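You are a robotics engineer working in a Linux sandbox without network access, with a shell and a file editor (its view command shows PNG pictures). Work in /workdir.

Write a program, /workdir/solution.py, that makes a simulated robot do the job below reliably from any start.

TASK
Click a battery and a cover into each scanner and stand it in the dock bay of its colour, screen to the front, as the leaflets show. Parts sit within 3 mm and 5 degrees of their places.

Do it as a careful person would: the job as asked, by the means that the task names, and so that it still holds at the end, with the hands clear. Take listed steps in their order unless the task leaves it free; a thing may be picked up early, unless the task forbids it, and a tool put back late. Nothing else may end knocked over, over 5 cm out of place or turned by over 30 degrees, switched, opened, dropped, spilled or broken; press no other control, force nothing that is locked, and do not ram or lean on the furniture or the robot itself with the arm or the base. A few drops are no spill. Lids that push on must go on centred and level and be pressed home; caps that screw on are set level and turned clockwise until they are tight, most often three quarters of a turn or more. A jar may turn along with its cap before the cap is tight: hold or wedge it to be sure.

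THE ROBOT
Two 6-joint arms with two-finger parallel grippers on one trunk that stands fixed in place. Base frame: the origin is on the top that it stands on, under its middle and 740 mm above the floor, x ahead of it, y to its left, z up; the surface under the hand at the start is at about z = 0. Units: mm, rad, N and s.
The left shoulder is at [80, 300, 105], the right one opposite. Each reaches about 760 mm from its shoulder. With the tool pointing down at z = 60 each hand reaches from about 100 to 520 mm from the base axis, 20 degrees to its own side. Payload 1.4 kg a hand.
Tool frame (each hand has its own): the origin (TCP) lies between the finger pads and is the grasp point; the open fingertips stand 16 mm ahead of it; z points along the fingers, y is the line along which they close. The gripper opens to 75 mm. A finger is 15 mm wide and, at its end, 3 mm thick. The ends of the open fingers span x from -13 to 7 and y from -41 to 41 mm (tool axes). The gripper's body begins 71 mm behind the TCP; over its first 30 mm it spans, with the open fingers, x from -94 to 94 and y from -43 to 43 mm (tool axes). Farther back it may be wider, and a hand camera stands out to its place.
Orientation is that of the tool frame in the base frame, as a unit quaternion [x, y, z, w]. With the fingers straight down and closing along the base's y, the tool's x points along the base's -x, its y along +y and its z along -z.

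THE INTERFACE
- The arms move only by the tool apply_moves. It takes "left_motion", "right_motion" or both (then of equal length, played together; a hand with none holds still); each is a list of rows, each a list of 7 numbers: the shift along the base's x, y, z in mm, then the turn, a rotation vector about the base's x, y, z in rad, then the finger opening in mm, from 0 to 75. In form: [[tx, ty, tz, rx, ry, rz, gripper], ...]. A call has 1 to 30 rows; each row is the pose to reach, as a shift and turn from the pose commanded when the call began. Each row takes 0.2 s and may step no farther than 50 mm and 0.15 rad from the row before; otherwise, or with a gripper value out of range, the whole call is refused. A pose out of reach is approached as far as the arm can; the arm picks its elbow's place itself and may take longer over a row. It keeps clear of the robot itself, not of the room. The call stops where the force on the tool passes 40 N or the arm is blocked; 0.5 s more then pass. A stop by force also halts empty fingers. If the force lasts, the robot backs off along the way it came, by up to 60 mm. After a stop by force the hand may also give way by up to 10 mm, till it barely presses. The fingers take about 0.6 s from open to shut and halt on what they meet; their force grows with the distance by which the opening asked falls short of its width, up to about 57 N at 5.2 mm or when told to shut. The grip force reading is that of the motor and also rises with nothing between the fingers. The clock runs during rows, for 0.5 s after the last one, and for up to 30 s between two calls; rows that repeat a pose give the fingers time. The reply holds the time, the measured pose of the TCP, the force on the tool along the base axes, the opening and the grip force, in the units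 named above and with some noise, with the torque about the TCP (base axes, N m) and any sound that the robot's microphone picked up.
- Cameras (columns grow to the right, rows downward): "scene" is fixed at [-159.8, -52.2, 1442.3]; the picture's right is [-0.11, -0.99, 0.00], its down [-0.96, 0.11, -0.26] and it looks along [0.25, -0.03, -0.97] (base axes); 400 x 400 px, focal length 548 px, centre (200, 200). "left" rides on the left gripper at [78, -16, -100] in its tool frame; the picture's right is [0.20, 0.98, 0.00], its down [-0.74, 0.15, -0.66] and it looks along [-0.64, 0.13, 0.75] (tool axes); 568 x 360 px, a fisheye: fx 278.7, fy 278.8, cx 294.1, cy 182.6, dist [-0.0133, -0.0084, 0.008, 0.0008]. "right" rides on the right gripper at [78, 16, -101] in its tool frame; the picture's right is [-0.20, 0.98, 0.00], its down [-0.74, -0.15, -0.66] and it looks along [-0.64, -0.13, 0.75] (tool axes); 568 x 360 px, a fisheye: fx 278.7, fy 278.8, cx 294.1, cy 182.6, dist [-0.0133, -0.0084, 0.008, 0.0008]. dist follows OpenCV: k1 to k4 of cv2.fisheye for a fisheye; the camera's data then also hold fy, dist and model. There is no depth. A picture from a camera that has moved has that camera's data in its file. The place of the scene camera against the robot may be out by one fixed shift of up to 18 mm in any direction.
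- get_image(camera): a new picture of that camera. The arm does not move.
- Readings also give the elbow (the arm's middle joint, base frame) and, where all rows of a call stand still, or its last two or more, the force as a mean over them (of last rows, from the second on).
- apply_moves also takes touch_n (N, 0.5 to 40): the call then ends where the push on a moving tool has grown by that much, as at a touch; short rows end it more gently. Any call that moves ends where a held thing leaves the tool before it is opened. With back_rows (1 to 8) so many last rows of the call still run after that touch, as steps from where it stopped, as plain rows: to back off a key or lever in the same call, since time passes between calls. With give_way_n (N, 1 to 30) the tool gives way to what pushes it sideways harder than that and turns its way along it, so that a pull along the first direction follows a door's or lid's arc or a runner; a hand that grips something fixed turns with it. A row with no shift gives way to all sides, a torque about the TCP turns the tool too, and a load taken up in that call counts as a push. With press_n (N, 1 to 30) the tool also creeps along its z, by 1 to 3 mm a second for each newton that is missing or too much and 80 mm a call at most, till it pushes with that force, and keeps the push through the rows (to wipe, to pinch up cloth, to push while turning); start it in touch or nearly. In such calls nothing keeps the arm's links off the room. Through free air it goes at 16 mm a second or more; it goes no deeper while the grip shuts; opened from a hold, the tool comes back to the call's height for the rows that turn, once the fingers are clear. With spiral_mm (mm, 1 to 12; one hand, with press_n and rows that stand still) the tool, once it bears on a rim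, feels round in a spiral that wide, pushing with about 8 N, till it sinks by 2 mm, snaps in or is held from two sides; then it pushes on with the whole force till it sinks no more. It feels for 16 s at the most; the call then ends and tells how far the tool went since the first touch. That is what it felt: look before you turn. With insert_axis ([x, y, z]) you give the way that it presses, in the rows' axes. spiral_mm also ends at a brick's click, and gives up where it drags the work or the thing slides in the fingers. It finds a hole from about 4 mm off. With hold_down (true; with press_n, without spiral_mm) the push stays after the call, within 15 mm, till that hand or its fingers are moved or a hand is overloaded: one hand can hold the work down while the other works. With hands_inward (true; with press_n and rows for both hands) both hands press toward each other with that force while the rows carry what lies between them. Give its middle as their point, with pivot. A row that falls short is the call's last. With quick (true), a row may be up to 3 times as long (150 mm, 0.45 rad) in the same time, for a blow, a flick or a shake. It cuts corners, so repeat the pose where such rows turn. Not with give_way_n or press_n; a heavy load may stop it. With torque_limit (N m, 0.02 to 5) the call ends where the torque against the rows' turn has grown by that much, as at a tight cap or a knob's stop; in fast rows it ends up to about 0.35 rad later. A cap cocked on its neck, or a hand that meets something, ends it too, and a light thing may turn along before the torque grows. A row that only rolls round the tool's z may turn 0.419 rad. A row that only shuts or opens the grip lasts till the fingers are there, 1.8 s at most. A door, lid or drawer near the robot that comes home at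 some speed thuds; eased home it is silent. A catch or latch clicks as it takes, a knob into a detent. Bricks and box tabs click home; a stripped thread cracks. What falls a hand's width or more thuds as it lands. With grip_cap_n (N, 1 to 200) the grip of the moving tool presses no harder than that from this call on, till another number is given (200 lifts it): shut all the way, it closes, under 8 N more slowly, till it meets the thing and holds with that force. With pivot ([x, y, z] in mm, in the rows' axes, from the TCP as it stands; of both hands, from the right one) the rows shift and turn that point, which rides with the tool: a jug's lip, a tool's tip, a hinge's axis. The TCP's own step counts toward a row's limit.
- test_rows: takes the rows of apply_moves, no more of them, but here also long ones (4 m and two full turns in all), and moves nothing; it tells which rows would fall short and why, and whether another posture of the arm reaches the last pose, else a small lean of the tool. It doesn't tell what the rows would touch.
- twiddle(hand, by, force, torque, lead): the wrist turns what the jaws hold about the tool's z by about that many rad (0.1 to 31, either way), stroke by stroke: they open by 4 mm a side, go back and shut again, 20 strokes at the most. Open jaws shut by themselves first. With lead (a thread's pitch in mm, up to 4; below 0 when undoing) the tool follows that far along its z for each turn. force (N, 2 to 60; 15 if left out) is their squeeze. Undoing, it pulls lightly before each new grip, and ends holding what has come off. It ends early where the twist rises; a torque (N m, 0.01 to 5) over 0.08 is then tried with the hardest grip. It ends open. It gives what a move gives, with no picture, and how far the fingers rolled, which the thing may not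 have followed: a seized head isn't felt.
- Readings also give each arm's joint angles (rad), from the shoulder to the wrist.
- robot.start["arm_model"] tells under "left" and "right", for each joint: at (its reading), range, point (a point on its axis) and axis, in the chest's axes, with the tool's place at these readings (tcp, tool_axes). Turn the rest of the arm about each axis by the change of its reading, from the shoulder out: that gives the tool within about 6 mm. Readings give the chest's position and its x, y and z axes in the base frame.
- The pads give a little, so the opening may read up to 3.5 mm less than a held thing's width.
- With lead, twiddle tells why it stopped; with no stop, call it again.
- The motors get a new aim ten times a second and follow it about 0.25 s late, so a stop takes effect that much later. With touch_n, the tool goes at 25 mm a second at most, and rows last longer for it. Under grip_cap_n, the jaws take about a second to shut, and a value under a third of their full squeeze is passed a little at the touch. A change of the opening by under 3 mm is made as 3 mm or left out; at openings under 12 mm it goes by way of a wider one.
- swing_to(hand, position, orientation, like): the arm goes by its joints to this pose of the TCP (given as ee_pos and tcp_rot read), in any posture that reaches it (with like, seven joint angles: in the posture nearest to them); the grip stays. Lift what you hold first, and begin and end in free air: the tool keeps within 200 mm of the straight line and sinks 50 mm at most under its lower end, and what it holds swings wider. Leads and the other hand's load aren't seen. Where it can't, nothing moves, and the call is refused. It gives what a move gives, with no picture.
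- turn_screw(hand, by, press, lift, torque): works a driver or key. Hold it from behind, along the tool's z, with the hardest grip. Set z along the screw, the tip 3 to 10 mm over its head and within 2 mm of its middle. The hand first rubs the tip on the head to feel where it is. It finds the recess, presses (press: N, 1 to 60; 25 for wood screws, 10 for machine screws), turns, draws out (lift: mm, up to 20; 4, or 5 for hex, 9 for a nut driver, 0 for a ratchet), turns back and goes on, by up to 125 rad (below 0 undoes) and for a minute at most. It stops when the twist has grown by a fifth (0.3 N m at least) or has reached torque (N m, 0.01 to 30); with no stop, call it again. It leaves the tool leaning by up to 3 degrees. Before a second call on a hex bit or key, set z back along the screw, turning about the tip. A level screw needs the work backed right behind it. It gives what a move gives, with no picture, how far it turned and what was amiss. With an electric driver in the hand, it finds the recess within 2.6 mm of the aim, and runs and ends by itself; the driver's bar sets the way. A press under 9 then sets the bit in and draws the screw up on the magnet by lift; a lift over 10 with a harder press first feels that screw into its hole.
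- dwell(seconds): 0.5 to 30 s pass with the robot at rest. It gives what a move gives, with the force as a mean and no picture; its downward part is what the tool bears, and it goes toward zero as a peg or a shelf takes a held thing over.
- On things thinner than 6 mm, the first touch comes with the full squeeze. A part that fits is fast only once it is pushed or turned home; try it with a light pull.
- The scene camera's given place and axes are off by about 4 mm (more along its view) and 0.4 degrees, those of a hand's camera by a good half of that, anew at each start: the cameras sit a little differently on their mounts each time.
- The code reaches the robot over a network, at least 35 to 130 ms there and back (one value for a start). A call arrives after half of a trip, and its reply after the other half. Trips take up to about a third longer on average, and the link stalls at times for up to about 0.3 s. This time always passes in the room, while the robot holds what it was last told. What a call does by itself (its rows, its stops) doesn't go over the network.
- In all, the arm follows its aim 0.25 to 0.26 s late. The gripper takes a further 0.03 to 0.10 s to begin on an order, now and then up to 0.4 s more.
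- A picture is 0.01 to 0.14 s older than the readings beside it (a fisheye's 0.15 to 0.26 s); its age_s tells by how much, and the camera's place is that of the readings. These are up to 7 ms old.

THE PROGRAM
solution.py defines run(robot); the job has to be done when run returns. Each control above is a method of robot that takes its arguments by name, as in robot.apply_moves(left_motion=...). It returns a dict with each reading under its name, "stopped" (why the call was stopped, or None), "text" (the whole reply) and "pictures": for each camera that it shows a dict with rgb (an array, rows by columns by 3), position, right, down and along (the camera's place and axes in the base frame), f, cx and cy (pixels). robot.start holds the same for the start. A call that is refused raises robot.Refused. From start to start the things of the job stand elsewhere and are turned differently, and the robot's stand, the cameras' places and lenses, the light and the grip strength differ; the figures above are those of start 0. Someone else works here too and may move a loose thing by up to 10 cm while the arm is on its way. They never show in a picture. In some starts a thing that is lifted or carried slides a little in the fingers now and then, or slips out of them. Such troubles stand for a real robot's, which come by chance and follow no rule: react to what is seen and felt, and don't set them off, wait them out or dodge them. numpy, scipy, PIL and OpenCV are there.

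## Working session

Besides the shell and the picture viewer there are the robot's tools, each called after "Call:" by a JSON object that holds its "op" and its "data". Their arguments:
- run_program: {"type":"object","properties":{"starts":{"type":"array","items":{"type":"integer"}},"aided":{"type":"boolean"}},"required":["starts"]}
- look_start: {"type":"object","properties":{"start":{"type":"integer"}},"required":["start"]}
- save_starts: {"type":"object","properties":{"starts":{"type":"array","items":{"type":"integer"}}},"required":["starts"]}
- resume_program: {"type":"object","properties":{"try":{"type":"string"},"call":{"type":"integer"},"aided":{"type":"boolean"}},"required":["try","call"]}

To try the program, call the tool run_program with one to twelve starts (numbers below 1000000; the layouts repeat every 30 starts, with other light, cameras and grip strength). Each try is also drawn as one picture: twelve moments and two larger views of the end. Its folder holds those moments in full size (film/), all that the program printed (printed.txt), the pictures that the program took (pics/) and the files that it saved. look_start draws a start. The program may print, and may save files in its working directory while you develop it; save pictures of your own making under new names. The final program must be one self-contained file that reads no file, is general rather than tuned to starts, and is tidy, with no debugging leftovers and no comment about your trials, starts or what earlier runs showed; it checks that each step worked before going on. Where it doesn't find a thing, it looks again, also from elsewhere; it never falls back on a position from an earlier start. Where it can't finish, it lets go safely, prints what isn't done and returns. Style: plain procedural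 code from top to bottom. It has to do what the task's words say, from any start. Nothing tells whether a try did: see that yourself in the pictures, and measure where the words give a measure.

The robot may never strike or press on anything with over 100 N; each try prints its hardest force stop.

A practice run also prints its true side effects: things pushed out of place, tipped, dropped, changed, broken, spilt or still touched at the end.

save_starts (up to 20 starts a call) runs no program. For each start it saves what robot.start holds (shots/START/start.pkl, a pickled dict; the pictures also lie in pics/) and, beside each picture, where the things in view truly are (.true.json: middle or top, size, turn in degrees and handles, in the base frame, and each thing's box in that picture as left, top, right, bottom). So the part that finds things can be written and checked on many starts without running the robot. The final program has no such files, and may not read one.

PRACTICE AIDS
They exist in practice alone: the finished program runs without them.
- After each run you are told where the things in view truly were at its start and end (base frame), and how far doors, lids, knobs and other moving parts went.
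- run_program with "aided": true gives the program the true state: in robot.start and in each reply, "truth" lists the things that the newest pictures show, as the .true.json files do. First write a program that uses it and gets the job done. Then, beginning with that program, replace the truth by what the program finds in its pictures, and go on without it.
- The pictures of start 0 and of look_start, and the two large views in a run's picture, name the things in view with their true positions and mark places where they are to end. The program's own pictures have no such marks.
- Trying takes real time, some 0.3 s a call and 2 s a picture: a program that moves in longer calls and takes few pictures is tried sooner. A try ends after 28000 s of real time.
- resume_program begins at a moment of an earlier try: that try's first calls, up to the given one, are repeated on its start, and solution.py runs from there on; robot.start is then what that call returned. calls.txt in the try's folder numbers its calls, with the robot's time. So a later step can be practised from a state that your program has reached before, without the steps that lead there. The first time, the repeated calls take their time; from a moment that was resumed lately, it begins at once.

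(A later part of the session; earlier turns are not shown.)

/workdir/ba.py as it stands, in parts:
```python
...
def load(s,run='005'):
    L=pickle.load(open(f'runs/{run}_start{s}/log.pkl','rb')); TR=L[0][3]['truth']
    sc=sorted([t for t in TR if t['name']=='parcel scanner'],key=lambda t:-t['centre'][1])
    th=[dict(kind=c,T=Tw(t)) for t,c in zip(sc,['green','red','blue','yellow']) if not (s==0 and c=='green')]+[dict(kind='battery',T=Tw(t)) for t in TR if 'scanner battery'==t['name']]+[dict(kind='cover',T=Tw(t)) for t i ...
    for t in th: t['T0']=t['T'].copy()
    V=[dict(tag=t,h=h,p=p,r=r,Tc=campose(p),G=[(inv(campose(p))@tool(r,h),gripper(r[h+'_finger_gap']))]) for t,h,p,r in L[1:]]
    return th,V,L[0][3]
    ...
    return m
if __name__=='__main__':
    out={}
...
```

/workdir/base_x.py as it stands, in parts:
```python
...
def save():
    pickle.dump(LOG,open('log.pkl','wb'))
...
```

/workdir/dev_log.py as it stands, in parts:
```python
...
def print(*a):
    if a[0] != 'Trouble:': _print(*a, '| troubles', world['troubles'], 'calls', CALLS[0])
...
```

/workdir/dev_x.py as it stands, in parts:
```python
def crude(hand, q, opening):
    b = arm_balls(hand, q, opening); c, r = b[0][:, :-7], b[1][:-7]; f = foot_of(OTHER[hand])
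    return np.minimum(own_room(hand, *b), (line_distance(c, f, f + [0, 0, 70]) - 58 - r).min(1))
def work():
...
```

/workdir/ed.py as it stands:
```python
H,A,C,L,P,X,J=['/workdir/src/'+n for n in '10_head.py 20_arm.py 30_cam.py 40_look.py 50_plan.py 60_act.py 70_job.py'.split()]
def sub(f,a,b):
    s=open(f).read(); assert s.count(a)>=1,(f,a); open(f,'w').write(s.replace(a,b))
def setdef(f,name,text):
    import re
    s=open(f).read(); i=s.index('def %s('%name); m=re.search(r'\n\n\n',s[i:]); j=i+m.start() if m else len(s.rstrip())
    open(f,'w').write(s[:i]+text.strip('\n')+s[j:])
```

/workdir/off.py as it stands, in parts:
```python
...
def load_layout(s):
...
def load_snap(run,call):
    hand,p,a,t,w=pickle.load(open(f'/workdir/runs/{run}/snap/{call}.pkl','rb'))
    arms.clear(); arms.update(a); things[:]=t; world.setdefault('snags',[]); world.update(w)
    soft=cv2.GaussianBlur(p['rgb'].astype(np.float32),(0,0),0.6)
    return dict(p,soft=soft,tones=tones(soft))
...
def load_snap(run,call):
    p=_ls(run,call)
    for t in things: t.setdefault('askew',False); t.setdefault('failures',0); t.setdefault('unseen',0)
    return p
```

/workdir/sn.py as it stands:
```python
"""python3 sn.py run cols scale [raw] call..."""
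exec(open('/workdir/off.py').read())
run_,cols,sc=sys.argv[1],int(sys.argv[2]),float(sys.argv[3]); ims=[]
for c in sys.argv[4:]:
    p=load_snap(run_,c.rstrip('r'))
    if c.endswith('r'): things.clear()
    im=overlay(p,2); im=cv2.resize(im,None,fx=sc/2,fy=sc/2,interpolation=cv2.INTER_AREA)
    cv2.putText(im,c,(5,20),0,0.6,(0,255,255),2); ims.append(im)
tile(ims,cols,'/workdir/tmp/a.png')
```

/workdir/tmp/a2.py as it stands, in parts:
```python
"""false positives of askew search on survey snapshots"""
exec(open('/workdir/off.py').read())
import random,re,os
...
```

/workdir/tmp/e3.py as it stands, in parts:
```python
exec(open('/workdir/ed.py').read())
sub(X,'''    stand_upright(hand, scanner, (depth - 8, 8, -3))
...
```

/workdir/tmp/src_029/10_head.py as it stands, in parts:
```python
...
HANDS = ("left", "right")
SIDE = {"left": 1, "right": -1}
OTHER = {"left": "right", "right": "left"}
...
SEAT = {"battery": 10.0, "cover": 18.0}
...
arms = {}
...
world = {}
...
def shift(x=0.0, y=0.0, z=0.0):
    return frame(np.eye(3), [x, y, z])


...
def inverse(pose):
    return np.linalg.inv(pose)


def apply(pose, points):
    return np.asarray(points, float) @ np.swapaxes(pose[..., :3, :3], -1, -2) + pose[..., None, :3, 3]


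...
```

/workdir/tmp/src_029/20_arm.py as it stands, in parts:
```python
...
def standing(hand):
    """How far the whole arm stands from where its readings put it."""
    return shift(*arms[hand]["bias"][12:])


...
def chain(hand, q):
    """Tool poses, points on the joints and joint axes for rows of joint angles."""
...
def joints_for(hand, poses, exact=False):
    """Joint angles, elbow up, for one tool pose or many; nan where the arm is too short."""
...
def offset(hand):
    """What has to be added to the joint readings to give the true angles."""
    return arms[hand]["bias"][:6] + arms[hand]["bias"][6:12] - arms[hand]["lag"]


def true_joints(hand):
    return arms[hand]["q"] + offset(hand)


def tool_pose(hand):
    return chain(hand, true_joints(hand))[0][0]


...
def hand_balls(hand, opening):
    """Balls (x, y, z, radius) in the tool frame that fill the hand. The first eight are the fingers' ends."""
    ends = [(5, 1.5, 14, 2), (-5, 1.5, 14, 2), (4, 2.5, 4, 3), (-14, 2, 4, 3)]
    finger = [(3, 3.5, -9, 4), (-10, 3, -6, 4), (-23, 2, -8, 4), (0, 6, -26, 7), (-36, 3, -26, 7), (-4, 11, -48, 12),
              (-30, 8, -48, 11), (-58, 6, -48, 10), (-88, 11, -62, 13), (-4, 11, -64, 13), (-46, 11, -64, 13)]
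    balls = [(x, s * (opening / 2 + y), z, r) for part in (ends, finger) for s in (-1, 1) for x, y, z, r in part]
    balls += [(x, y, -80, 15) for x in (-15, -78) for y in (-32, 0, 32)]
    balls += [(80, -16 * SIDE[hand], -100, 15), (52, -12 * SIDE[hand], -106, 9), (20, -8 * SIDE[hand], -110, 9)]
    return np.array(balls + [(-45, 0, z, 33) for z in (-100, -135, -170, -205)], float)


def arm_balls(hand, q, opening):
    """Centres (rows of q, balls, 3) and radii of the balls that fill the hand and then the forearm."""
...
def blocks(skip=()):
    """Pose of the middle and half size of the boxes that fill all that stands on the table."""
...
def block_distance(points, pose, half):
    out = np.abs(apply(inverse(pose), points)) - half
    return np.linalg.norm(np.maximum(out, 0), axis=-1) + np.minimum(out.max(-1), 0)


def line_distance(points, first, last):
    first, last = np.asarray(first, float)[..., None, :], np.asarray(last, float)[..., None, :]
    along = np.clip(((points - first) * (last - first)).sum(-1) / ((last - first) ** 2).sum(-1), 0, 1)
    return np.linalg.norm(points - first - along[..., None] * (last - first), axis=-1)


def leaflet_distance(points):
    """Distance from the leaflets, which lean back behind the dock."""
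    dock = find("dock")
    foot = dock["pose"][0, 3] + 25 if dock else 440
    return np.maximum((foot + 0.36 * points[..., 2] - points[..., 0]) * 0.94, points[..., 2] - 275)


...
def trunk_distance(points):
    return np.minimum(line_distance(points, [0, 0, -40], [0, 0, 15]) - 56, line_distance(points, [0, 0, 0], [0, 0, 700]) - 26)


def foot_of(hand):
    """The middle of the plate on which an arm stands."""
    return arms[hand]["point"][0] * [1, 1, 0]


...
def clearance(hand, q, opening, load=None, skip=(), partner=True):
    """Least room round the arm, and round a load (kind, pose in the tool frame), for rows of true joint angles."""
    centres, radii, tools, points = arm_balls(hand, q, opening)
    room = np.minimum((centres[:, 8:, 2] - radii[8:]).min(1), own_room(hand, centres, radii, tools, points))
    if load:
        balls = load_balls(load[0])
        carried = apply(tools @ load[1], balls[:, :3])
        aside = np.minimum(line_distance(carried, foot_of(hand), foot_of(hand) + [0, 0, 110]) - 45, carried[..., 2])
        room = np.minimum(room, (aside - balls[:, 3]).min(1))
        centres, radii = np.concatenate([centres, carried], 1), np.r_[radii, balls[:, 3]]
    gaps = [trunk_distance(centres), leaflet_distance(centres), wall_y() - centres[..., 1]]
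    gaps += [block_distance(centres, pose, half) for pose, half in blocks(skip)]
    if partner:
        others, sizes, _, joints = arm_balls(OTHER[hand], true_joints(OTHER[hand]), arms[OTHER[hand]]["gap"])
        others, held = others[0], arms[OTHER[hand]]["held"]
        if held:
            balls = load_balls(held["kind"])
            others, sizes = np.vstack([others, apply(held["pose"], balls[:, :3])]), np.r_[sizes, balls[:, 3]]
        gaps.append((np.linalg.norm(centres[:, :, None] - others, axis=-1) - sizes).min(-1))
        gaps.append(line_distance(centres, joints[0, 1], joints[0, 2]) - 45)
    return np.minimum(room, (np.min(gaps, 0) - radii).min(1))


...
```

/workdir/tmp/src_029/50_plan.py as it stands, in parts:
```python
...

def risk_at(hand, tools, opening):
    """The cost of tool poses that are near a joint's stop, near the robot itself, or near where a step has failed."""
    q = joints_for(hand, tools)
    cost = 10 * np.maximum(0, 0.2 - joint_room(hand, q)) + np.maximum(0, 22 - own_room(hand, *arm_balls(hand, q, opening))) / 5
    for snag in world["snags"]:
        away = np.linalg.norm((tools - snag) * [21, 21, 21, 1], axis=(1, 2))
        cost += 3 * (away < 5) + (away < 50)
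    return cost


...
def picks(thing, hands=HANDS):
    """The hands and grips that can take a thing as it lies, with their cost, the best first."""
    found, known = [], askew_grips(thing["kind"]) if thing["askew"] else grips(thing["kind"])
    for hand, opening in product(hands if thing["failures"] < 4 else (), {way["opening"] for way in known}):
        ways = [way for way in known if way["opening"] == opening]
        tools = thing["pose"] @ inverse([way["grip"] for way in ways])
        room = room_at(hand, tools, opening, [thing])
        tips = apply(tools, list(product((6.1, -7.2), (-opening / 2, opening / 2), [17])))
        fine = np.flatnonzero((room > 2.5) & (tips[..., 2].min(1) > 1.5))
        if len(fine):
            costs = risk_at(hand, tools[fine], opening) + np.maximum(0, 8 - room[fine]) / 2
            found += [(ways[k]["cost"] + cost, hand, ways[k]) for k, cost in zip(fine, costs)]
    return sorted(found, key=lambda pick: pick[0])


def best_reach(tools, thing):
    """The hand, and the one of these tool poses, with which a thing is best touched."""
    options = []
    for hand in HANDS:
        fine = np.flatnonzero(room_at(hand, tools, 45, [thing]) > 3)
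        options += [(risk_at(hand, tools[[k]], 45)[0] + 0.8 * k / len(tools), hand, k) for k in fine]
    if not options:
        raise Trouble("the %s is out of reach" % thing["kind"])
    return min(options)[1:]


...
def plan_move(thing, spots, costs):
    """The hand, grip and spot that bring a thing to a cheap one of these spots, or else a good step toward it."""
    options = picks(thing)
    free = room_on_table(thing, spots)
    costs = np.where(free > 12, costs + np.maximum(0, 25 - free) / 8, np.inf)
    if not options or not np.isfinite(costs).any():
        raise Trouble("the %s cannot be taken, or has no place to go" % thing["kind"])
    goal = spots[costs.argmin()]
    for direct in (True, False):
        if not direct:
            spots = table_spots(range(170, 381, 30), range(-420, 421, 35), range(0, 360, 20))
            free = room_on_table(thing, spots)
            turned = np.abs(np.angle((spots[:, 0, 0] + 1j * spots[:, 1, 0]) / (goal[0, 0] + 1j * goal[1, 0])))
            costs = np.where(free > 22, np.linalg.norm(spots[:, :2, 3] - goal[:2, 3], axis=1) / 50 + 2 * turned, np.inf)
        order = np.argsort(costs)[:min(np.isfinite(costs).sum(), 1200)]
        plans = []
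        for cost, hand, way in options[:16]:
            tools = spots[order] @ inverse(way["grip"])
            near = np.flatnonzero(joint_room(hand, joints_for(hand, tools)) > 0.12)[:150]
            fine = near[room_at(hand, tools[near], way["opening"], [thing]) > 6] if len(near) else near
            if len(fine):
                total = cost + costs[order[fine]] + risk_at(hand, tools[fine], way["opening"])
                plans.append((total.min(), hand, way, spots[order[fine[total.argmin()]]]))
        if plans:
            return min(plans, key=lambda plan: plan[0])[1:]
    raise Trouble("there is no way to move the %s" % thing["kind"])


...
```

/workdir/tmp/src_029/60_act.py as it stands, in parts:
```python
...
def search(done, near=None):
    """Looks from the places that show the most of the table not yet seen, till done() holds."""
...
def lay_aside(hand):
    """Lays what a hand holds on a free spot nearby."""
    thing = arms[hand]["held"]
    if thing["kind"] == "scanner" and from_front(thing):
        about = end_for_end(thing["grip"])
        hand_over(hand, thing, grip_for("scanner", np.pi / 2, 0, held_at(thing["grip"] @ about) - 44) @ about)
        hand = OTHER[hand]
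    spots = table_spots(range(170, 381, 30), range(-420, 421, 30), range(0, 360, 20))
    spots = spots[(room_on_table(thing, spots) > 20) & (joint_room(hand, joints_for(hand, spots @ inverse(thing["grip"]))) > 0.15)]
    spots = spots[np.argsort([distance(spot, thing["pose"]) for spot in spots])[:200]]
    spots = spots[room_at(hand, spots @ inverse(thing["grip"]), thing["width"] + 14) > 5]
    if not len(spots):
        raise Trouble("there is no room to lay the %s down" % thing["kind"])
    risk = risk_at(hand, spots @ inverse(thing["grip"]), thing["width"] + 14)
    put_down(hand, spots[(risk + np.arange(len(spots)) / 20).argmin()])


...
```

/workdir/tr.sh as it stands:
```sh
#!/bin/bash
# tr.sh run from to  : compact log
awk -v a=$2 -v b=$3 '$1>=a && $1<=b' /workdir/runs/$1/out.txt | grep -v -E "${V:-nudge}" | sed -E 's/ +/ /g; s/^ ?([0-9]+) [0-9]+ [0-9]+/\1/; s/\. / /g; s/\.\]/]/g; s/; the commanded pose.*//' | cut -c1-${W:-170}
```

Call:
{"op": "run_program", "data": {"starts": [0], "aided": true}}

```text
start 0: the program ran to its end; ended at 159 s after 1100 calls; force stops 0; side effects: none; picture: runs/030_start0/film.png
truly, at the start (base frame, mm): parcel scanner middle [257.0, -79.0, 14.0], turned -89.0 degrees; parcel scanner middle [211.0, -255.0, 14.0], turned -82.0 degrees; parcel scanner middle [256.0, 23.0, 14.0], turned -99.0 degrees; parcel scanner middle [224.0, -169.0, 14.0], turned -89.0 degrees; scanner battery middle [79.0, 77.0, 9.0], turned -90.0 degrees; battery cover middle [192.0, -338.0, 7.0], turned -87.0 degrees; scanner battery middle [153.0, 222.0, 9.0], turned -93.0 degrees; battery cover middle [297.0, -530.0, 7.0], turned -85.0 degrees; scanner battery middle [354.0, 119.0, 9.0], turned -63.0 degrees;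 battery cover middle [326.0, -357.0, 7.0], turned -58.0 degrees; scanner battery middle [200.0, 153.0, 9.0], turned -98.0 degrees; battery cover middle [334.0, -452.0, 7.0], turned -86.0 degrees; leaflet middle [551.0, -339.0, 133.0], turned -91.0 degrees; leaflet middle [552.0, 151.0, 133.0], turned -87.0 degrees; trial parcel middle [753.0, 356.0, 88.0], turned 97.0 degrees; trial parcel middle [755.0, 358.0, 120.0], turned 81.0 degrees
truly, at the end (base frame, mm): parcel scanner middle [257.0, -79.0, 14.0], turned -89.0 degrees; parcel scanner middle [211.0, -255.0, 14.0], turned -82.0 degrees; parcel scanner middle [256.0, 23.0, 14.0], turned -99.0 degrees; parcel scanner middle [224.0, -169.0, 14.0], turned -89.0 degrees; scanner battery middle [79.0, 77.0, 9.0], turned -90.0 degrees; battery cover middle [192.0, -338.0, 7.0], turned -87.0 degrees; scanner battery middle [153.0, 222.0, 9.0], turned -93.0 degrees; battery cover middle [297.0, -530.0, 7.0], turned -85.0 degrees; scanner battery middle [354.0, 119.0, 9.0], turned -63.0 degrees; battery cover middle [326.0, -357.0, 7.0], turned -58.0 degrees; scanner battery middle [200.0, 153.0, 9.0], turned -98.0 degrees; battery cover middle [334.0, -452.0, 7.0], turned -86.0 degrees; leaflet middle [551.0, -339.0, 133.0], turned -91.0 degrees; leaflet middle [552.0, 151.0, 133.0], turned -87.0 degrees; trial parcel middle [753.0, 356.0, 88.0], turned 97.0 degrees; trial parcel middle [755.0, 358.0, 120.0], turned 81.0 degrees
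```

```bash
cd /workdir; cat > tmp/sc1.py <<'EOF'
exec(open('/workdir/off.py').read())
import re,collections
data,a=pickle.load(open('/workdir/runs/030_start0/selfc.pkl','rb')); arms.update(a)
R=collections.Counter(); B=[]
for hand,u,op,aims,txt in data:
    if not txt: R['none']+=1; B.append((hand,u,op,aims[-1],None,aims)); continue
    t=str(txt[0]); rows=[int(x) for x in re.findall(r'\d+',t.split('(')[0])]; why=re.sub(r'[\d.]+','#',t.split(': ',1)[1].split(';')[0]); R[why,rows[0]>10]+=1
    if 'body' in why and rows[0]>10:
        short=float(re.search(r'short by ([\d.]+)',t).group(1))
        B.append((hand,u,op,aims[rows[0]-2],aims[rows[0]-1],short))
print(R); print(collections.Counter(b[5] for b in B if b[4] is not None))
pickle.dump(B,open('/workdir/tmp/B.pkl','wb'))
for name,lo,hi in (('own',0,.62),('trunk',.62,.78),('other',.78,1)):
    v=[]
    for hand,u,op,q0,q1,s in B:
        if lo<=u<hi and q1 is not None:
            b=arm_balls(hand,q1,op); c,r=b[0][:,:-7],b[1][:-7]; f=foot_of(OTHER[hand]); p=b[3]
            g=np.array([line_distance(c, foot_of(hand), foot_of(hand) + [0, 0, 70]) - 58,line_distance(c, p[:, 1], p[:, 2]) - 33, trunk_distance(c),line_distance(c,f,f+[0,0,70])-58])[:,0]-r
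            v.append((g.min(),*np.unravel_index(g.argmin(),g.shape)))
    v=np.array(v); print(name,len(v))
    for k in range(4):
        w=v[v[:,1]==k]
        if len(w): print('  ',k,len(w),np.percentile(w[:,0],[0,5,25,50,75,95,100]).round(0),collections.Counter(w[:,2].astype(int).tolist()).most_common(7))
print(hand_balls('right',70).round())
EOF
python3 tmp/sc1.py | head -60 | cut -c1-220 | awk 'NR<14'; python3 - <<'EOF'
exec(open('/workdir/off.py').read())
print([(i,*b) for i,b in enumerate(hand_balls('right',70).round().astype(int).tolist())])
data,a=pickle.load(open('/workdir/runs/030_start0/selfc.pkl','rb')); arms.update(a)
print(chain('right',arms['right']['square'])[1][0].round(), tool_pose('right').round(1))
EOF
```

```text
Counter({("the arm would meet the robot's body", True): 905, ("the arm would meet the robot's body", False): 149, 'none': 34, ('the arm would meet the other arm', True): 8, ('the arm would meet the other arm', False): 4}
Counter({6.0: 178, 4.0: 169, 5.0: 168, 7.0: 163, 8.0: 133, 3.0: 85, 9.0: 9})
own 786
   0 481 [-28. -10.   5.  10.  17.  28.  32.] [(36, 95), (17, 75), (28, 55), (0, 45), (4, 44), (24, 37), (13, 32)]
   1 302 [-4.  1.  8. 13. 16. 26. 31.] [(36, 181), (24, 19), (13, 13), (29, 10), (6, 10), (17, 10), (16, 10)]
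   2 3 [-0.  1.  5. 11. 13. 14. 14.] [(36, 2), (16, 1)]
trunk 115
   0 2 [17. 17. 18. 18. 19. 19. 20.] [(16, 1), (36, 1)]
   2 113 [-29. -21. -10.  -1.   4.  14.  20.] [(27, 15), (4, 13), (16, 12), (36, 12), (42, 10), (0, 7), (17, 5)]
other 4
   3 4 [26. 26. 28. 30. 32. 32. 32.] [(28, 2), (16, 2)]
[[   5.  -36.   14.    2.]
 [  -5.  -36.   14.    2.]
[(0, 5, -36, 14, 2), (1, -5, -36, 14, 2), (2, 4, -38, 4, 3), (3, -14, -37, 4, 3), (4, 5, 36, 14, 2), (5, -5, 36, 14, 2), (6, 4, 38, 4, 3), (7, -14, 37, 4, 3), (8, 3, -38, -9, 4), (9, -10, -38, -6, 4), (10, -23, -37, -8, 4), (11, 0, -41, -26, 7), (12, -36, -38, -26, 7), (13, -4, -46, -48, 12), (14, -30, -43, -48, 11), (15, -58, -41, -48, 10), (16, -88, -46, -62, 13), (17, -4, -46, -64, 13), (18, -46, -46, -64, 13), (19, 3, 38, -9, 4), (20, -10, 38, -6, 4), (21, -23, 37, -8, 4), (22, 0, 41, -26, 7), (23, -36, 38, -26, 7), (24, -4, 46, -48, 12), (25, -30, 43, -48, 11), (26, -58, 41, -48, 10), (27, -88, 46, -62, 13), (28, -4, 46, -64, 13), (29, -46, 46, -64, 13), (30, -15, -32, -80, 15), (31, -15, 0, -80, 15), (32, -15, 32, -80, 15), (33, -78, -32, -80, 15), (34, -78, 0, -80, 15), (35, -78, 32, -80, 15), (36, 80, 16, -100, 15), (37, 52, 12, -106, 9), (38, 20, 8, -110, 9), (39, -45, 0, -100, 33), (40, -45, 0, -135, 33), (41, -45, 0, -170, 33), (42, -45, 0, -205, 33)]
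[[  60. -300.   64.]
 [  80. -300.  105.]
 [ 196. -300.  342.]
 [ 447. -300.  362.]
 [ 485. -300.  287.]
 [ 445. -300.  252.]] [[  -1.    -0.    -0.   398.7]
 [  -0.     1.     0.  -295.8]
 [   0.     0.    -1.   121.9]
 [   0.     0.     0.     1. ]]
```

```bash
cd /workdir; cat > tmp/sc2.py <<'EOF'
exec(open('/workdir/off.py').read())
import collections
from scipy.optimize import least_squares
data,a=pickle.load(open('/workdir/runs/030_start0/selfc.pkl','rb')); arms.update(a)
B=[b for b in pickle.load(open('/workdir/tmp/B.pkl','rb')) if b[4] is not None]
T,Pn,Ax,OP=[],[],[],[]
M=np.diag([1,-1,1,1.])
for hand,u,op,q0,q1,s in B:
    q=q1+(q0-q1)*s/5; t,p,ax=[x[0] for x in chain(hand,q)]
    if hand=='left': t=M@t@M; p=p*[1,-1,1]; ax=ax*[1,-1,1]
    T.append(t);Pn.append(p);Ax.append(ax);OP.append(op)
T,Pn,Ax,OP=map(np.array,(T,Pn,Ax,OP)); foot=foot_of('right')
def gaps(c,o):
    return np.array([line_distance(c,foot+[0,0,o[0]],foot+[0,0,o[1]])-o[2],
      line_distance(c,Pn[:,1]-o[3]*Ax[:,1],Pn[:,1]+o[3]*Ax[:,1])-o[4],
      line_distance(c,Pn[:,1],Pn[:,2])-o[5],
      line_distance(c,[0,0,-40],[0,0,o[6]])-o[7],line_distance(c,[0,0,0],[0,0,700])-o[8],
      block_distance(c,shift(*foot),np.array([36,100,o[9]]))-o[10]])
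o0=np.array([0,60,60,20,45,42,15,50,20,10,5.])
def report(r,g):
    print('rms %.1f'%np.sqrt(np.mean(r**2)),np.percentile(r,[0,2,10,25,50,75,90,98,100]).round(1), np.bincount(g.min(2).argmin(0)))
if __name__=='__main__':
  for mode in ('row','75'):
    HB=np.array([hand_balls('right',op if mode=='row' else 75) for op in OP])
    def G(x):
        hb=HB.copy(); hb[:,36]+=x[11:15]; hb[:,:8,3]+=x[15]; hb[:,39:,3]+=x[16]
        c=np.einsum('nij,nbj->nbi',T[:,:3,:3],hb[...,:3])+T[:,None,:3,3]
        return gaps(c,x[:11])-hb[...,3]
    x0=np.r_[o0,np.zeros(6)]
    s=least_squares(lambda x:np.r_[G(x).min((0,2)),0.05*(x-x0)],x0,loss='soft_l1',f_scale=2)
    g=G(s.x); print(mode,s.x.round(0)); report(g.min((0,2)),g); print(collections.Counter(g.min(0).argmin(1).tolist()).most_common(14))
EOF
python3 tmp/sc2.py
```

```text
row [  0.  60.  51.   0.  57.  51.  44.  58.  19.  10.  17.   0.   3. -12.  -4. -18.   2.]
rms 9.0 [-23.  -12.4  -7.   -3.7  -0.2   4.1   8.9  16.8 131.3] [  2 550 135  91  28  99]
[(36, 278), (17, 95), (28, 65), (8, 64), (19, 44), (29, 35), (27, 35), (16, 34), (13, 32), (24, 31), (30, 23), (20, 18), (18, 16), (37, 15)]
75 [  0.  81.  51.  -0.  52.  46.  49.  54.  15.  14.  14.   1.   3. -12.   1. -16.  -6.]
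rms 8.0 [-24.1 -10.9  -5.1  -2.3  -0.1   2.4   5.3  17.2 124.5] [  9 520 137  93  26 120]
[(36, 290), (17, 107), (8, 70), (28, 64), (19, 52), (16, 44), (27, 42), (29, 41), (13, 32), (24, 30), (18, 19), (9, 16), (23, 14), (20, 13)]
```

```bash
cd /workdir; cat > tmp/sc3.py <<'EOF'
exec(open('/workdir/tmp/sc2.py').read().split("if __name__")[0])
def gaps(c,o):
    sh=Pn[:,1][:,None]; ax=Pn[:,1]-foot*[1,1,0]-[0,0,105]; ax/=np.linalg.norm(ax,axis=1)[:,None]
    return np.array([np.linalg.norm(c-(foot+[0,0,o[0]]),axis=-1)-o[1],
      np.linalg.norm(c-(Pn[:,1]+o[2]*ax+[0,0,o[3]])[:,None],axis=-1)-o[4],
      line_distance(c,Pn[:,1],Pn[:,2])-o[5],
      line_distance(c,[0,0,-40],[0,0,o[6]])-o[7],line_distance(c,[0,0,0],[0,0,700])-o[8],
      block_distance(c,shift(*foot),np.array([36,100,o[9]]))-o[10]])
o0=np.array([35,50,0,0,50,45,40,54,15,14,10.])
sym=np.array([(0,38,10,3),(-4,50,-60,14),(-36,42,-26,8),(-88,48,-62,13),(-46,48,-64,13),(2,42,-20,6)],float)
one=np.array([(80,19,-110,16),(52,12,-106,9),(-45,0,-120,33),(-45,0,-190,33),(-15,0,-80,15)],float)
def balls(x):
    s=x[11:11+sym.size].reshape(-1,4); return np.vstack([s,s*[1,-1,1,1],x[11+sym.size:].reshape(-1,4)])
def G(x):
    hb=balls(x); c=apply(T,hb[:,:3]); return gaps(c,x[:11])-hb[:,3]
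x0=np.r_[o0,sym.ravel(),one.ravel()]; best=None; rng=np.random.default_rng(0)
for k in range(7):
    xs=x0 if best is None else best.x+rng.normal(0,3,len(x0))
    s=least_squares(lambda x:np.r_[G(x).min((0,2)),0.08*(x-x0)],xs,loss='cauchy',f_scale=2.5,max_nfev=30)
    if best is None or s.cost<best.cost: best=s; print(k,round(s.cost))
g=G(best.x); r=g.min((0,2)); report(r,g); print(best.x[:11].round()); 
n=np.bincount(g.min(0).argmin(1),minlength=len(balls(best.x))); print(np.c_[balls(best.x),n].round().astype(int).tolist())
for k in range(6):
    w=g.min(2).argmin(0)==k
    if w.any(): print(k,w.sum(),np.percentile(r[w],[2,10,50,90,98]).round(1))
for i in np.argsort(-r)[:14]: print(r[i].round(),T[i,:3,3].round(),T[i,:3,2].round(1),T[i,:3,0].round(1),B[i][1]>.78,g[:,i].min(1).argmin(),g[:,i].min(0).argmin())
np.save('/workdir/tmp/scx.npy',best.x)
EOF
time python3 tmp/sc3.py
```

```text
0 1927
1 1926
2 1897
6 1872
rms 7.0 [-14.8 -10.2  -4.2  -1.4   0.    1.2   3.4  10.1 120.8] [  0 283 326  92  26 178]
[40. 39. -5. -2. 52. 48. 48. 52. 11. 67.  2.]
[[5, 41, 2, 4, 58], [-2, 56, -64, 11, 94], [-30, 42, -17, 8, 18], [-89, 59, -60, 6, 37], [-47, 53, -66, 13, 54], [7, 58, -46, 2, 25], [5, -41, 2, 4, 73], [-2, -56, -64, 11, 122], [-30, -42, -17, 8, 14], [-89, -59, -60, 6, 40], [-47, -53, -66, 13, 25], [7, -58, -46, 2, 35], [86, 17, -118, 13, 184], [89, 29, -113, 5, 103], [-41, 0, -95, 49, 19], [-72, -41, -190, 16, 4], [-16, 0, -81, 14, 0]]
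1 283 [-5.3 -2.5  0.1  1.9  4.4]
2 326 [-10.2  -4.7  -0.1   2.9   6.1]
3 92 [-12.1  -5.2   0.3  10.3  80.9]
4 26 [-11.8  -7.2   0.   14.7  22.4]
5 178 [-11.1  -5.3  -0.1   4.1   8. ]
121.0 [129. 207.  25.] [-0.4  0.4 -0.8] [ 0.5 -0.6 -0.6] True 3 1
86.0 [135. 163.  25.] [ 0.4  0.1 -0.9] [-0.9 -0.3 -0.4] True 3 12
80.0 [162. 178.  15.] [ 0.5  0.2 -0.8] [-0.8 -0.3 -0.6] True 3 12
54.0 [151. 185.  15.] [ 0.2  0.4 -0.9] [-0.5 -0.8 -0.4] True 3 12
23.0 [ 85.  70. 160.] [ 0.4  0.2 -0.9] [-0.8 -0.4 -0.4] False 4 12
21.0 [104. -84. 160.] [ 0.4  0.  -0.9] [0.9 0.1 0.4] False 4 9
16.0 [ 11. -73. 160.] [-0.  0. -1.] [0.8 0.6 0. ] False 4 7
13.0 [ 145. -120.   15.] [ 0.4 -0.1 -0.9] [ 0.9 -0.3  0.4] False 4 15
13.0 [130. -35.  15.] [ 0.2 -0.1 -1. ] [-0.9  0.4 -0.2] False 3 12
13.0 [ 106. -202.   60.] [-0.3 -0.3 -0.9] [-0.6 -0.6  0.4] False 2 12
12.0 [127.  18.  25.] [ 0.  0. -1.] [1.  0.2 0. ] False 3 14
12.0 [133.  14.  15.] [ 0.2 -0.  -1. ] [-1.   0.  -0.2] False 3 12
12.0 [ 14.  88. 110.] [-0.2 -0.  -1. ] [ 1.   0.  -0.2] False 4 4
12.0 [ 112. -413.   60.] [-0.1  0.4 -0.9] [-0.2  0.9  0.4] False 5 6
real	1m4.327s
user	1m14.722s
sys	0m4.944s
```

```bash
cd /workdir; cat > tmp/sc4.py <<'EOF'
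exec(open('/workdir/tmp/sc2.py').read().split("if __name__")[0])
keep=[i for i,b in enumerate(B) if b[1]<.78]; T,Pn,Ax,OP=T[keep],Pn[keep],Ax[keep],OP[keep]
def bd(c,m,h):
    out=np.abs(c-m)-h; return np.linalg.norm(np.maximum(out,0),axis=-1)+np.minimum(out.max(-1),0)
def gaps(c,o):
    ax=Pn[:,1]-foot*[1,1,0]-[0,0,105]; ax/=np.linalg.norm(ax,axis=1)[:,None]
    up=Pn[:,2]-Pn[:,1]; up/=np.linalg.norm(up,axis=1)[:,None]
    return np.array([bd(c,foot,o[[0,1,2]]),
      line_distance(c,Pn[:,1]+o[3]*ax+[0,0,o[4]]-o[5]*Ax[:,1],Pn[:,1]+o[3]*ax+[0,0,o[4]]+o[5]*Ax[:,1])-o[6],
      line_distance(c,Pn[:,1]+o[13]*up,Pn[:,2])-o[7],
      bd(c,0,o[[8,9,10]])-o[12],line_distance(c,[0,0,0],[0,0,700])-o[11]])
o0=np.array([38,100,69,-5,-2,10,48,48,35,35,60,15,20,0.])
sym=np.array([(5,41,2,4),(-2,56,-64,11),(-30,42,-17,8),(-89,56,-60,8),(-47,53,-66,13)],float)
one=np.array([(86,17,-118,13),(89,29,-113,5),(80,5,-105,5),(-45,0,-110,40),(-45,0,-190,33)],float)
n0=len(o0)
def balls(x):
    s=x[n0:n0+sym.size].reshape(-1,4); return np.vstack([s,s*[1,-1,1,1],x[n0+sym.size:].reshape(-1,4)])
def G(x):
    hb=balls(x); c=apply(T,hb[:,:3]); return gaps(c,x[:n0])-hb[:,3]
x0=np.r_[o0,sym.ravel(),one.ravel()]; best=None; rng=np.random.default_rng(0)
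for k in range(9):
    xs=x0 if best is None else best.x+rng.normal(0,4,len(x0))
    s=least_squares(lambda x:np.r_[G(x).min((0,2)),0.08*(x-x0)],xs,loss='cauchy',f_scale=2.5,max_nfev=30)
    if best is None or s.cost<best.cost: best=s; print(k,round(s.cost))
g=G(best.x); r=g.min((0,2)); report(r,g); print(best.x[:n0].round()); 
n=np.bincount(g.min(0).argmin(1),minlength=len(balls(best.x))); print(np.c_[balls(best.x),n].round().astype(int).tolist())
for k in range(5):
    w=g.min(2).argmin(0)==k
    if w.any(): print(k,w.sum(),np.percentile(r[w],[2,10,50,90,98]).round(1))
# same obstacles, existing balls
for op in (75,):
    hb0=hand_balls('right',op)
    def G2(x):
        hb=hb0.copy(); hb[36]+=x[n0:n0+4]; hb[:8,3]+=x[n0+4]; return gaps(apply(T,hb[:,:3]),x[:n0])-hb[:,3]
    x1=np.r_[best.x[:n0],8,3,-15,0,0]
    s=least_squares(lambda x:np.r_[G2(x).min((0,2)),0.08*(x-x1)],x1,loss='cauchy',f_scale=2.5); g=G2(s.x); report(g.min((0,2)),g); print(s.x.round())
# opening dependence
r=G(best.x).min((0,2)); gb=G(best.x).min(0).argmin(1)
for op in (47,54,63,70,74): print(op,np.median(r[(OP==op)&(gb<10)]).round(1),end='; ')
EOF
time python3 tmp/sc4.py
```

```text
0 1722
2 1689
3 1686
4 1684
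rms 3.7 [-18.2  -9.4  -3.7  -1.5   0.    1.3   2.5   9.   21.2] [170 262 355  83  31]
[28. 91. 62.  3. -4.  2. 33. 39.  2.  0. 46.  1. 39.  7.]
[[6, 41, -2, 15, 60], [-1, 56, -63, 22, 107], [-26, 38, -25, 24, 17], [-88, 61, -64, 16, 39], [-47, 54, -66, 24, 59], [6, -41, -2, 15, 82], [-1, -56, -63, 22, 141], [-26, -38, -25, 24, 13], [-88, -61, -64, 16, 39], [-47, -54, -66, 24, 26], [103, 12, -123, 7, 116], [87, 26, -118, 19, 131], [73, 3, -125, 17, 49], [-47, 4, -89, 53, 10], [-34, -20, -198, 58, 12]]
0 170 [-12.5  -7.1  -0.1   3.6   8. ]
1 262 [-4.  -2.4  0.1  1.8  3.1]
2 355 [-9.1 -3.9  0.   2.1  3.9]
3 83 [-10.4  -5.4  -0.1   7.4  12.4]
4 31 [-11.9  -5.6   0.7  17.   20.2]
rms 4.4 [-18.4 -11.4  -5.2  -2.2  -0.    1.7   3.4   7.7  28.3] [166 463 157  93  22]
[ 42.  97.  63.   1.  -4.  -0.  51.  47. -16. -11.  39.   8.  73.   7.   3.   3. -11.   0.  -4.]
47 0.0; 54 0.2; 63 -0.5; 70 0.2; 74 -0.2; 
real	1m28.038s
user	1m42.555s
sys	0m7.887s
```

```bash
cd /workdir; cat > tmp/e4.py <<'EOF'
exec(open('/workdir/ed.py').read())
setdef(A,'own_room','''
def own_room(hand, q):
    """For rows of true joint angles, the least room between the hand and the arms' bases, its upper arm and the trunk.

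    The robot itself keeps clear of these, but goes by its readings and by the open hand.
    """
    balls, rooms = hand_balls(hand, 75), []
    for angles, spare in ((q, 12), (q - offset(hand), 4)):
        tools, points, _ = chain(hand, angles)
        centres = apply(tools, balls[:, :3])
        gaps = [line_distance(centres, points[:, 1], points[:, 2]) - 47, trunk_distance(centres)]
        gaps += [np.linalg.norm(centres - joint, axis=-1) - 51 for joint in (points[:, 1:2] - [0, 0, 4], foot_of(OTHER[hand]) + [10, 0, 100])]
        gaps += [block_distance(centres, standing(name) @ shift(*foot_of(name)), [42, 97, 63]) for name in HANDS]
        rooms.append((np.min(gaps, 0) - balls[:, 3]).min(1) + spare)
    return np.minimum(*rooms)
''')
sub(A,"own_room(hand, centres, radii, tools, points))","own_room(hand, q))")
sub(A,"    centres, radii, tools, points = arm_balls(hand, q, opening)\n","    centres, radii, tools, _ = arm_balls(hand, q, opening)\n")
sub(A,"(80, -16 * SIDE[hand], -100, 15), ","(80, -16 * SIDE[hand], -100, 15), (83, -19 * SIDE[hand], -111, 15), ")
sub(A,'''    return np.minimum(line_distance(points, [0, 0, -40], [0, 0, 15]) - 56, line_distance(points, [0, 0, 0], [0, 0, 700]) - 26)''','''    return np.minimum(line_distance(points, [0, 0, -40], [0, 0, 35]) - 57, line_distance(points, [0, 0, 0], [0, 0, 700]) - 24)''')
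sub(A,"np.minimum(line_distance(carried, foot_of(hand), foot_of(hand) + [0, 0, 110]) - 45, carried[..., 2])","np.minimum(block_distance(carried, shift(*foot_of(hand)), [45, 97, 110]), carried[..., 2])")
sub(P,"def risk_at(hand, tools, opening):","def risk_at(hand, tools):")
sub(P,"np.maximum(0, 22 - own_room(hand, *arm_balls(hand, q, opening))) / 5","np.maximum(0, 14 - own_room(hand, q)) / 3")
sub(P,"risk_at(hand, tools[fine], opening)","risk_at(hand, tools[fine])")
sub(P,"risk_at(hand, tools[[k]], 45)","risk_at(hand, tools[[k]])")
sub(P,'risk_at(hand, tools[fine], way["opening"])','risk_at(hand, tools[fine])')
sub(X,'risk_at(hand, spots @ inverse(thing["grip"]), thing["width"] + 14)','risk_at(hand, spots @ inverse(thing["grip"]))')
EOF
python3 tmp/e4.py; cat > tmp/sc5.py <<'EOF'
exec(open('/workdir/off.py').read())
import re,os
ok=[];bad=[]
for r in sorted(glob.glob('/workdir/runs/029*')):
    Ls=open(r+'/out.txt').read().split('\n'); name=r.split('/')[-1]
    for i,l in enumerate(Ls):
        if 'cannot be taken as planned' in l or ' close_on ' in l and 'scanner' not in l:
            c=int(l.split()[0]); c=max(k for k in range(c-4,c+1) if os.path.exists(f'{r}/snap/{k}.pkl'))
            p=load_snap(name,c); h=p['hand']
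            t=tool_pose(h) if 'close_on' in l else world['snags'][-1]
            v=own_room(h,joints_for(h,t[None]))[0]
            (ok if 'close_on' in l else bad).append(round(v))
print('ok',sorted(ok)[:25]); print('bad',sorted(bad))
for s in range(30):
    load_layout(s); out=[]
    for t in things:
        if t['kind'] in SEAT:
            p=picks(t)
            if not p or p[0][0]>4: out.append((t['kind'][0],t['pose'][:2,3].round().astype(int).tolist(),len(p),p and round(p[0][0],1).item()))
    if out: print(s,out)
EOF
python3 tmp/sc5.py
```

```text
ok [-5, 1, 2, 4, 5, 12, 13, 15, 16, 17, 18, 18, 19, 20, 21, 29, 30, 31, 32, 33, 33, 43, 45, 49, 53]
bad [-14, -11, -10, -8, -3, -2, 0, 0, 0, 1, 2, 2, 3, 3, 4, 5, 6]
2 [('c', [161, -327], 2, 4.1)]
14 [('b', [145, 230], 2, 4.0)]
```

```bash
cd /workdir; python3 - <<'EOF'
exec(open('/workdir/ed.py').read())
sub(A,"((q, 12), (q - offset(hand), 4))","((q, 14), (q - offset(hand), 8))")
sub(P,"np.maximum(0, 14 - own_room(hand, q)) / 3","np.maximum(0, 18 - own_room(hand, q)) / 3")
sub(P,'thing["failures"] < 4','thing["failures"] < 6')
EOF
V='nudge|servo|hold True|look|truth' ./tr.sh 029_start56 376 445 | cut -c1-150;  V='nudge|servo|truth' ./tr.sh 029_start57 318 360 | cut -c1-150
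```

```text
377 close_on left greenscanner[309 123] 56
380 put_down left [260 20 0]
380 go_to left [247 20 56] [.]
382 STOP stopped in row 5 (left hand): the held thing left the tool
382 TROUBLE the move was stopped: the scanner slipped out of the fingers
382 recover
384 search fn [281 55 0]
388 ASKEW scanner green [306 108 15] [-93 -1 0] s(461,119,87 90/90) s(461,31,87 90/90) s(306,107,14 -93/0) s(266,-85,14 -97/0) b(466,31,87 91/90) b(35
388 survey left 9 -> 9 DBbBg missing 0
388 take_up greenscanner[306 108]
388 pick_up left greenscanner[306 108] way0.4
388 go_to left [293 109 65]
392 survey left 9 -> 9 DBbg missing 0
398 close_on left greenscanner[306 108] 56
401 lay_aside left
401 put_down left [320 120 0]
401 go_to left [307 122 57] [.]
404 survey left 9 -> 9 B missing 0
406 let_go left 70
410 bring_to_middle greenscanner[319 120]
410 move greenscanner[319 120] arr arr
410 pick_up left greenscanner[319 120] way0.4
410 go_to left [330 118 63]
414 survey left 9 -> 9 DBg missing 0
417 STOP stopped in row 6 (left hand): the arm was blocked (forearm on something outside)
417 TROUBLE the move was stopped: stopped in row 6 (left hand): the arm was blocked (forearm on something outside)
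417 recover
420 bring_to_middle greenscanner[320 120]
420 move greenscanner[320 120] arr arr
420 pick_up right greenscanner[320 120] way0.6
420 go_to right [310 122 63]
420 park left
422 park left
422 TROUBLE no clear way for the right hand
422 recover
424 bring_to_middle greenscanner[320 120]
424 move greenscanner[320 120] arr arr
424 pick_up left greenscanner[320 120] way0.4
424 go_to left [307 122 63]
428 survey left 9 -> 9 DBg missing 0
432 close_on left greenscanner[320 120] 56
435 put_down left [230 20 0]
435 go_to left [218 20 56] [.]
438 STOP stopped in row 4 (left hand): the held thing left the tool
438 TROUBLE the move was stopped: the scanner slipped out of the fingers
438 recover
440 search fn [283 68 0]
444 ASKEW scanner green [321 115 15] [-88 -0 -0] s(461,119,87 90/90) s(463,31,87 90/92) s(322,114,14 -88/0) s(266,-85,14 -97/0) b(468,31,87 90/92) b(3
444 survey left 9 -> 9 DBbBg missing 0
444 take_up greenscanner[321 115]
444 pick_up left greenscanner[321 115] way0.4
444 go_to left [308 115 64]
318 hold True 0.88 0.90 gap 35.1 change [ 0 -0 0.1 -0.1 -0 -0 ]
318 look yellowscanner[291 -61] q1.00 s0.47 change [ 0.8 -0.1 0.9 0 -0.2 -0.1] REL [ 0.5 5.8 34.1 0.5 -0.7 0.9] F [-1.9 2.6 -1.2]
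320 hold True 0.88 0.90 gap 35.1 change [ 0 0 -0 0 -0 -0]
320 look yellowscanner[291 -61] q0.99 s0.48 change [-0.1 -1.2 -0.1 -0.1 0 -0 ] REL [-1.3 -0.1 31.9 -0 0.3 -0 ] F [ 0.6 -0.4 0.4]
322 hold True 0.90 gap 35.1 change [-0 -0 0.1 0.1 0 0 ]
322 look yellowscanner[291 -61] q1.00 s0.51 change [ 0.2 -0.2 0.8 -0 -0.1 -0 ] REL [ 1.6 -0.3 15 -0.1 -0.3 -0 ] F [ 1.8 -2.7 0.2]
329 hold False 0.10 0.47 0.47 0.46 0.46 0.45 gap 34.8 change [ 0 0 0 0 0 -0]
329 TROUBLE the battery is not seen in the fingers
329 recover
332 fit_part left battery[290 -60] yellowscanner[291 -61]
332 go_to left [289 -61 73]
332 park right
335 hold False 0.10 0.46 0.46 0.46 0.46 0.46 gap 34.8 change [ 0 0 0 0 0 -0]
335 TROUBLE the battery is not seen in the fingers
335 recover
337 set_down left
337 go_to left [350 120 130]
355 let_go left 75
358 search fn [352 120 0]
```

```bash
cd /workdir; python3 sn.py 029_start57 2 1 322 329 329r 335r >/dev/null; cp tmp/a.png tmp/b.png; grep -E '^ *(329|335) .*truth' runs/029_start57/out.txt | cut -c1-400 | head -1; cat > tmp/f1.py <<'EOF'
exec(open('/workdir/off.py').read())
p=load_snap('029_start56',416 if 0 else 414); h='left'
print(tool_pose(h).round(2), true_joints(h), [(t['kind'],t['colour'],t['pose'][:3,3].round(),t.get('docked')) for t in things if t['kind']in('scanner','dock')])
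t=world['snags'][-1]; q=joints_for(h,t[None]); print(t.round(2)); print(chain(h,q)[1][0].round())
c,r,_,_=arm_balls(h,q,74)
for b in blocks(): 
    g=block_distance(c,*b)[0]-r; 
    if g.min()<40: print(b[0][:3,3].round(),b[1],g.min().round(),g.argmin(),len(g))
print((leaflet_distance(c)[0]-r).min())
EOF
python3 tmp/f1.py
```

```text
 329  343  406    truth s(460,18,87 90/90) s(291,-60,14 -89/0) s(260,38,14 -94/0) s(316,-167,14 -93/0) b(295,-61,30 -89/22) c(471,18,87 90/90) b(268,135,9 -102/0) c(232,-444,7 -69/0) b(465,18,87 89/90) c(336,-358,7 -89/0) b(339,248,9 100/0) c(338,-444,7 -52/0)
[[ -0.98   0.18  -0.   329.64]
 [  0.18   0.98  -0.   118.5 ]
 [  0.    -0.    -1.    64.18]
 [  0.     0.     0.     1.  ]] [0.56 0.37 1.63 1.15 1.57 0.38] [('dock', None, array([457., -11.,   0.]), None), ('scanner', 'red', array([448., 120.,  87.]), True), ('scanner', 'blue', array([267., -84.,   0.]), None), ('scanner', 'yellow', array([448.,  32.,  87.]), True), ('scanner', 'green', array([319., 120.,   0.]), None)]
[[ -0.98   0.18   0.   329.68]
 [  0.18   0.98   0.   118.28]
 [  0.     0.    -1.    21.  ]
 [  0.     0.     0.     1.  ]]
[[ 65. 303.  64.]
 [ 82. 293. 105.]
 [172. 236. 346.]
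 [373. 111. 261.]
 [406.  90. 187.]
 [373. 111. 152.]]
[457. -11.  20.] [168  18  20] 32.0 27 51
[457. 120.  87.] [28.  75.   9.5] 10.0 27 51
[462. 120. 147.] [26 15 14] 11.0 44 51
[464. 120.  87.] [26 36 16] 11.0 27 51
[457.  32.  87.] [28.  75.   9.5] 19.0 44 51
[462.  32. 147.] [26 15 14] 20.0 44 51
[464.  32.  87.] [26 36 16] 27.0 16 51
[319. 120.  10.] [28.  75.   9.5] 8.0 3 51
[378. 110.  14.] [26 15 14] 13.0 10 51
68.67375765503107
```

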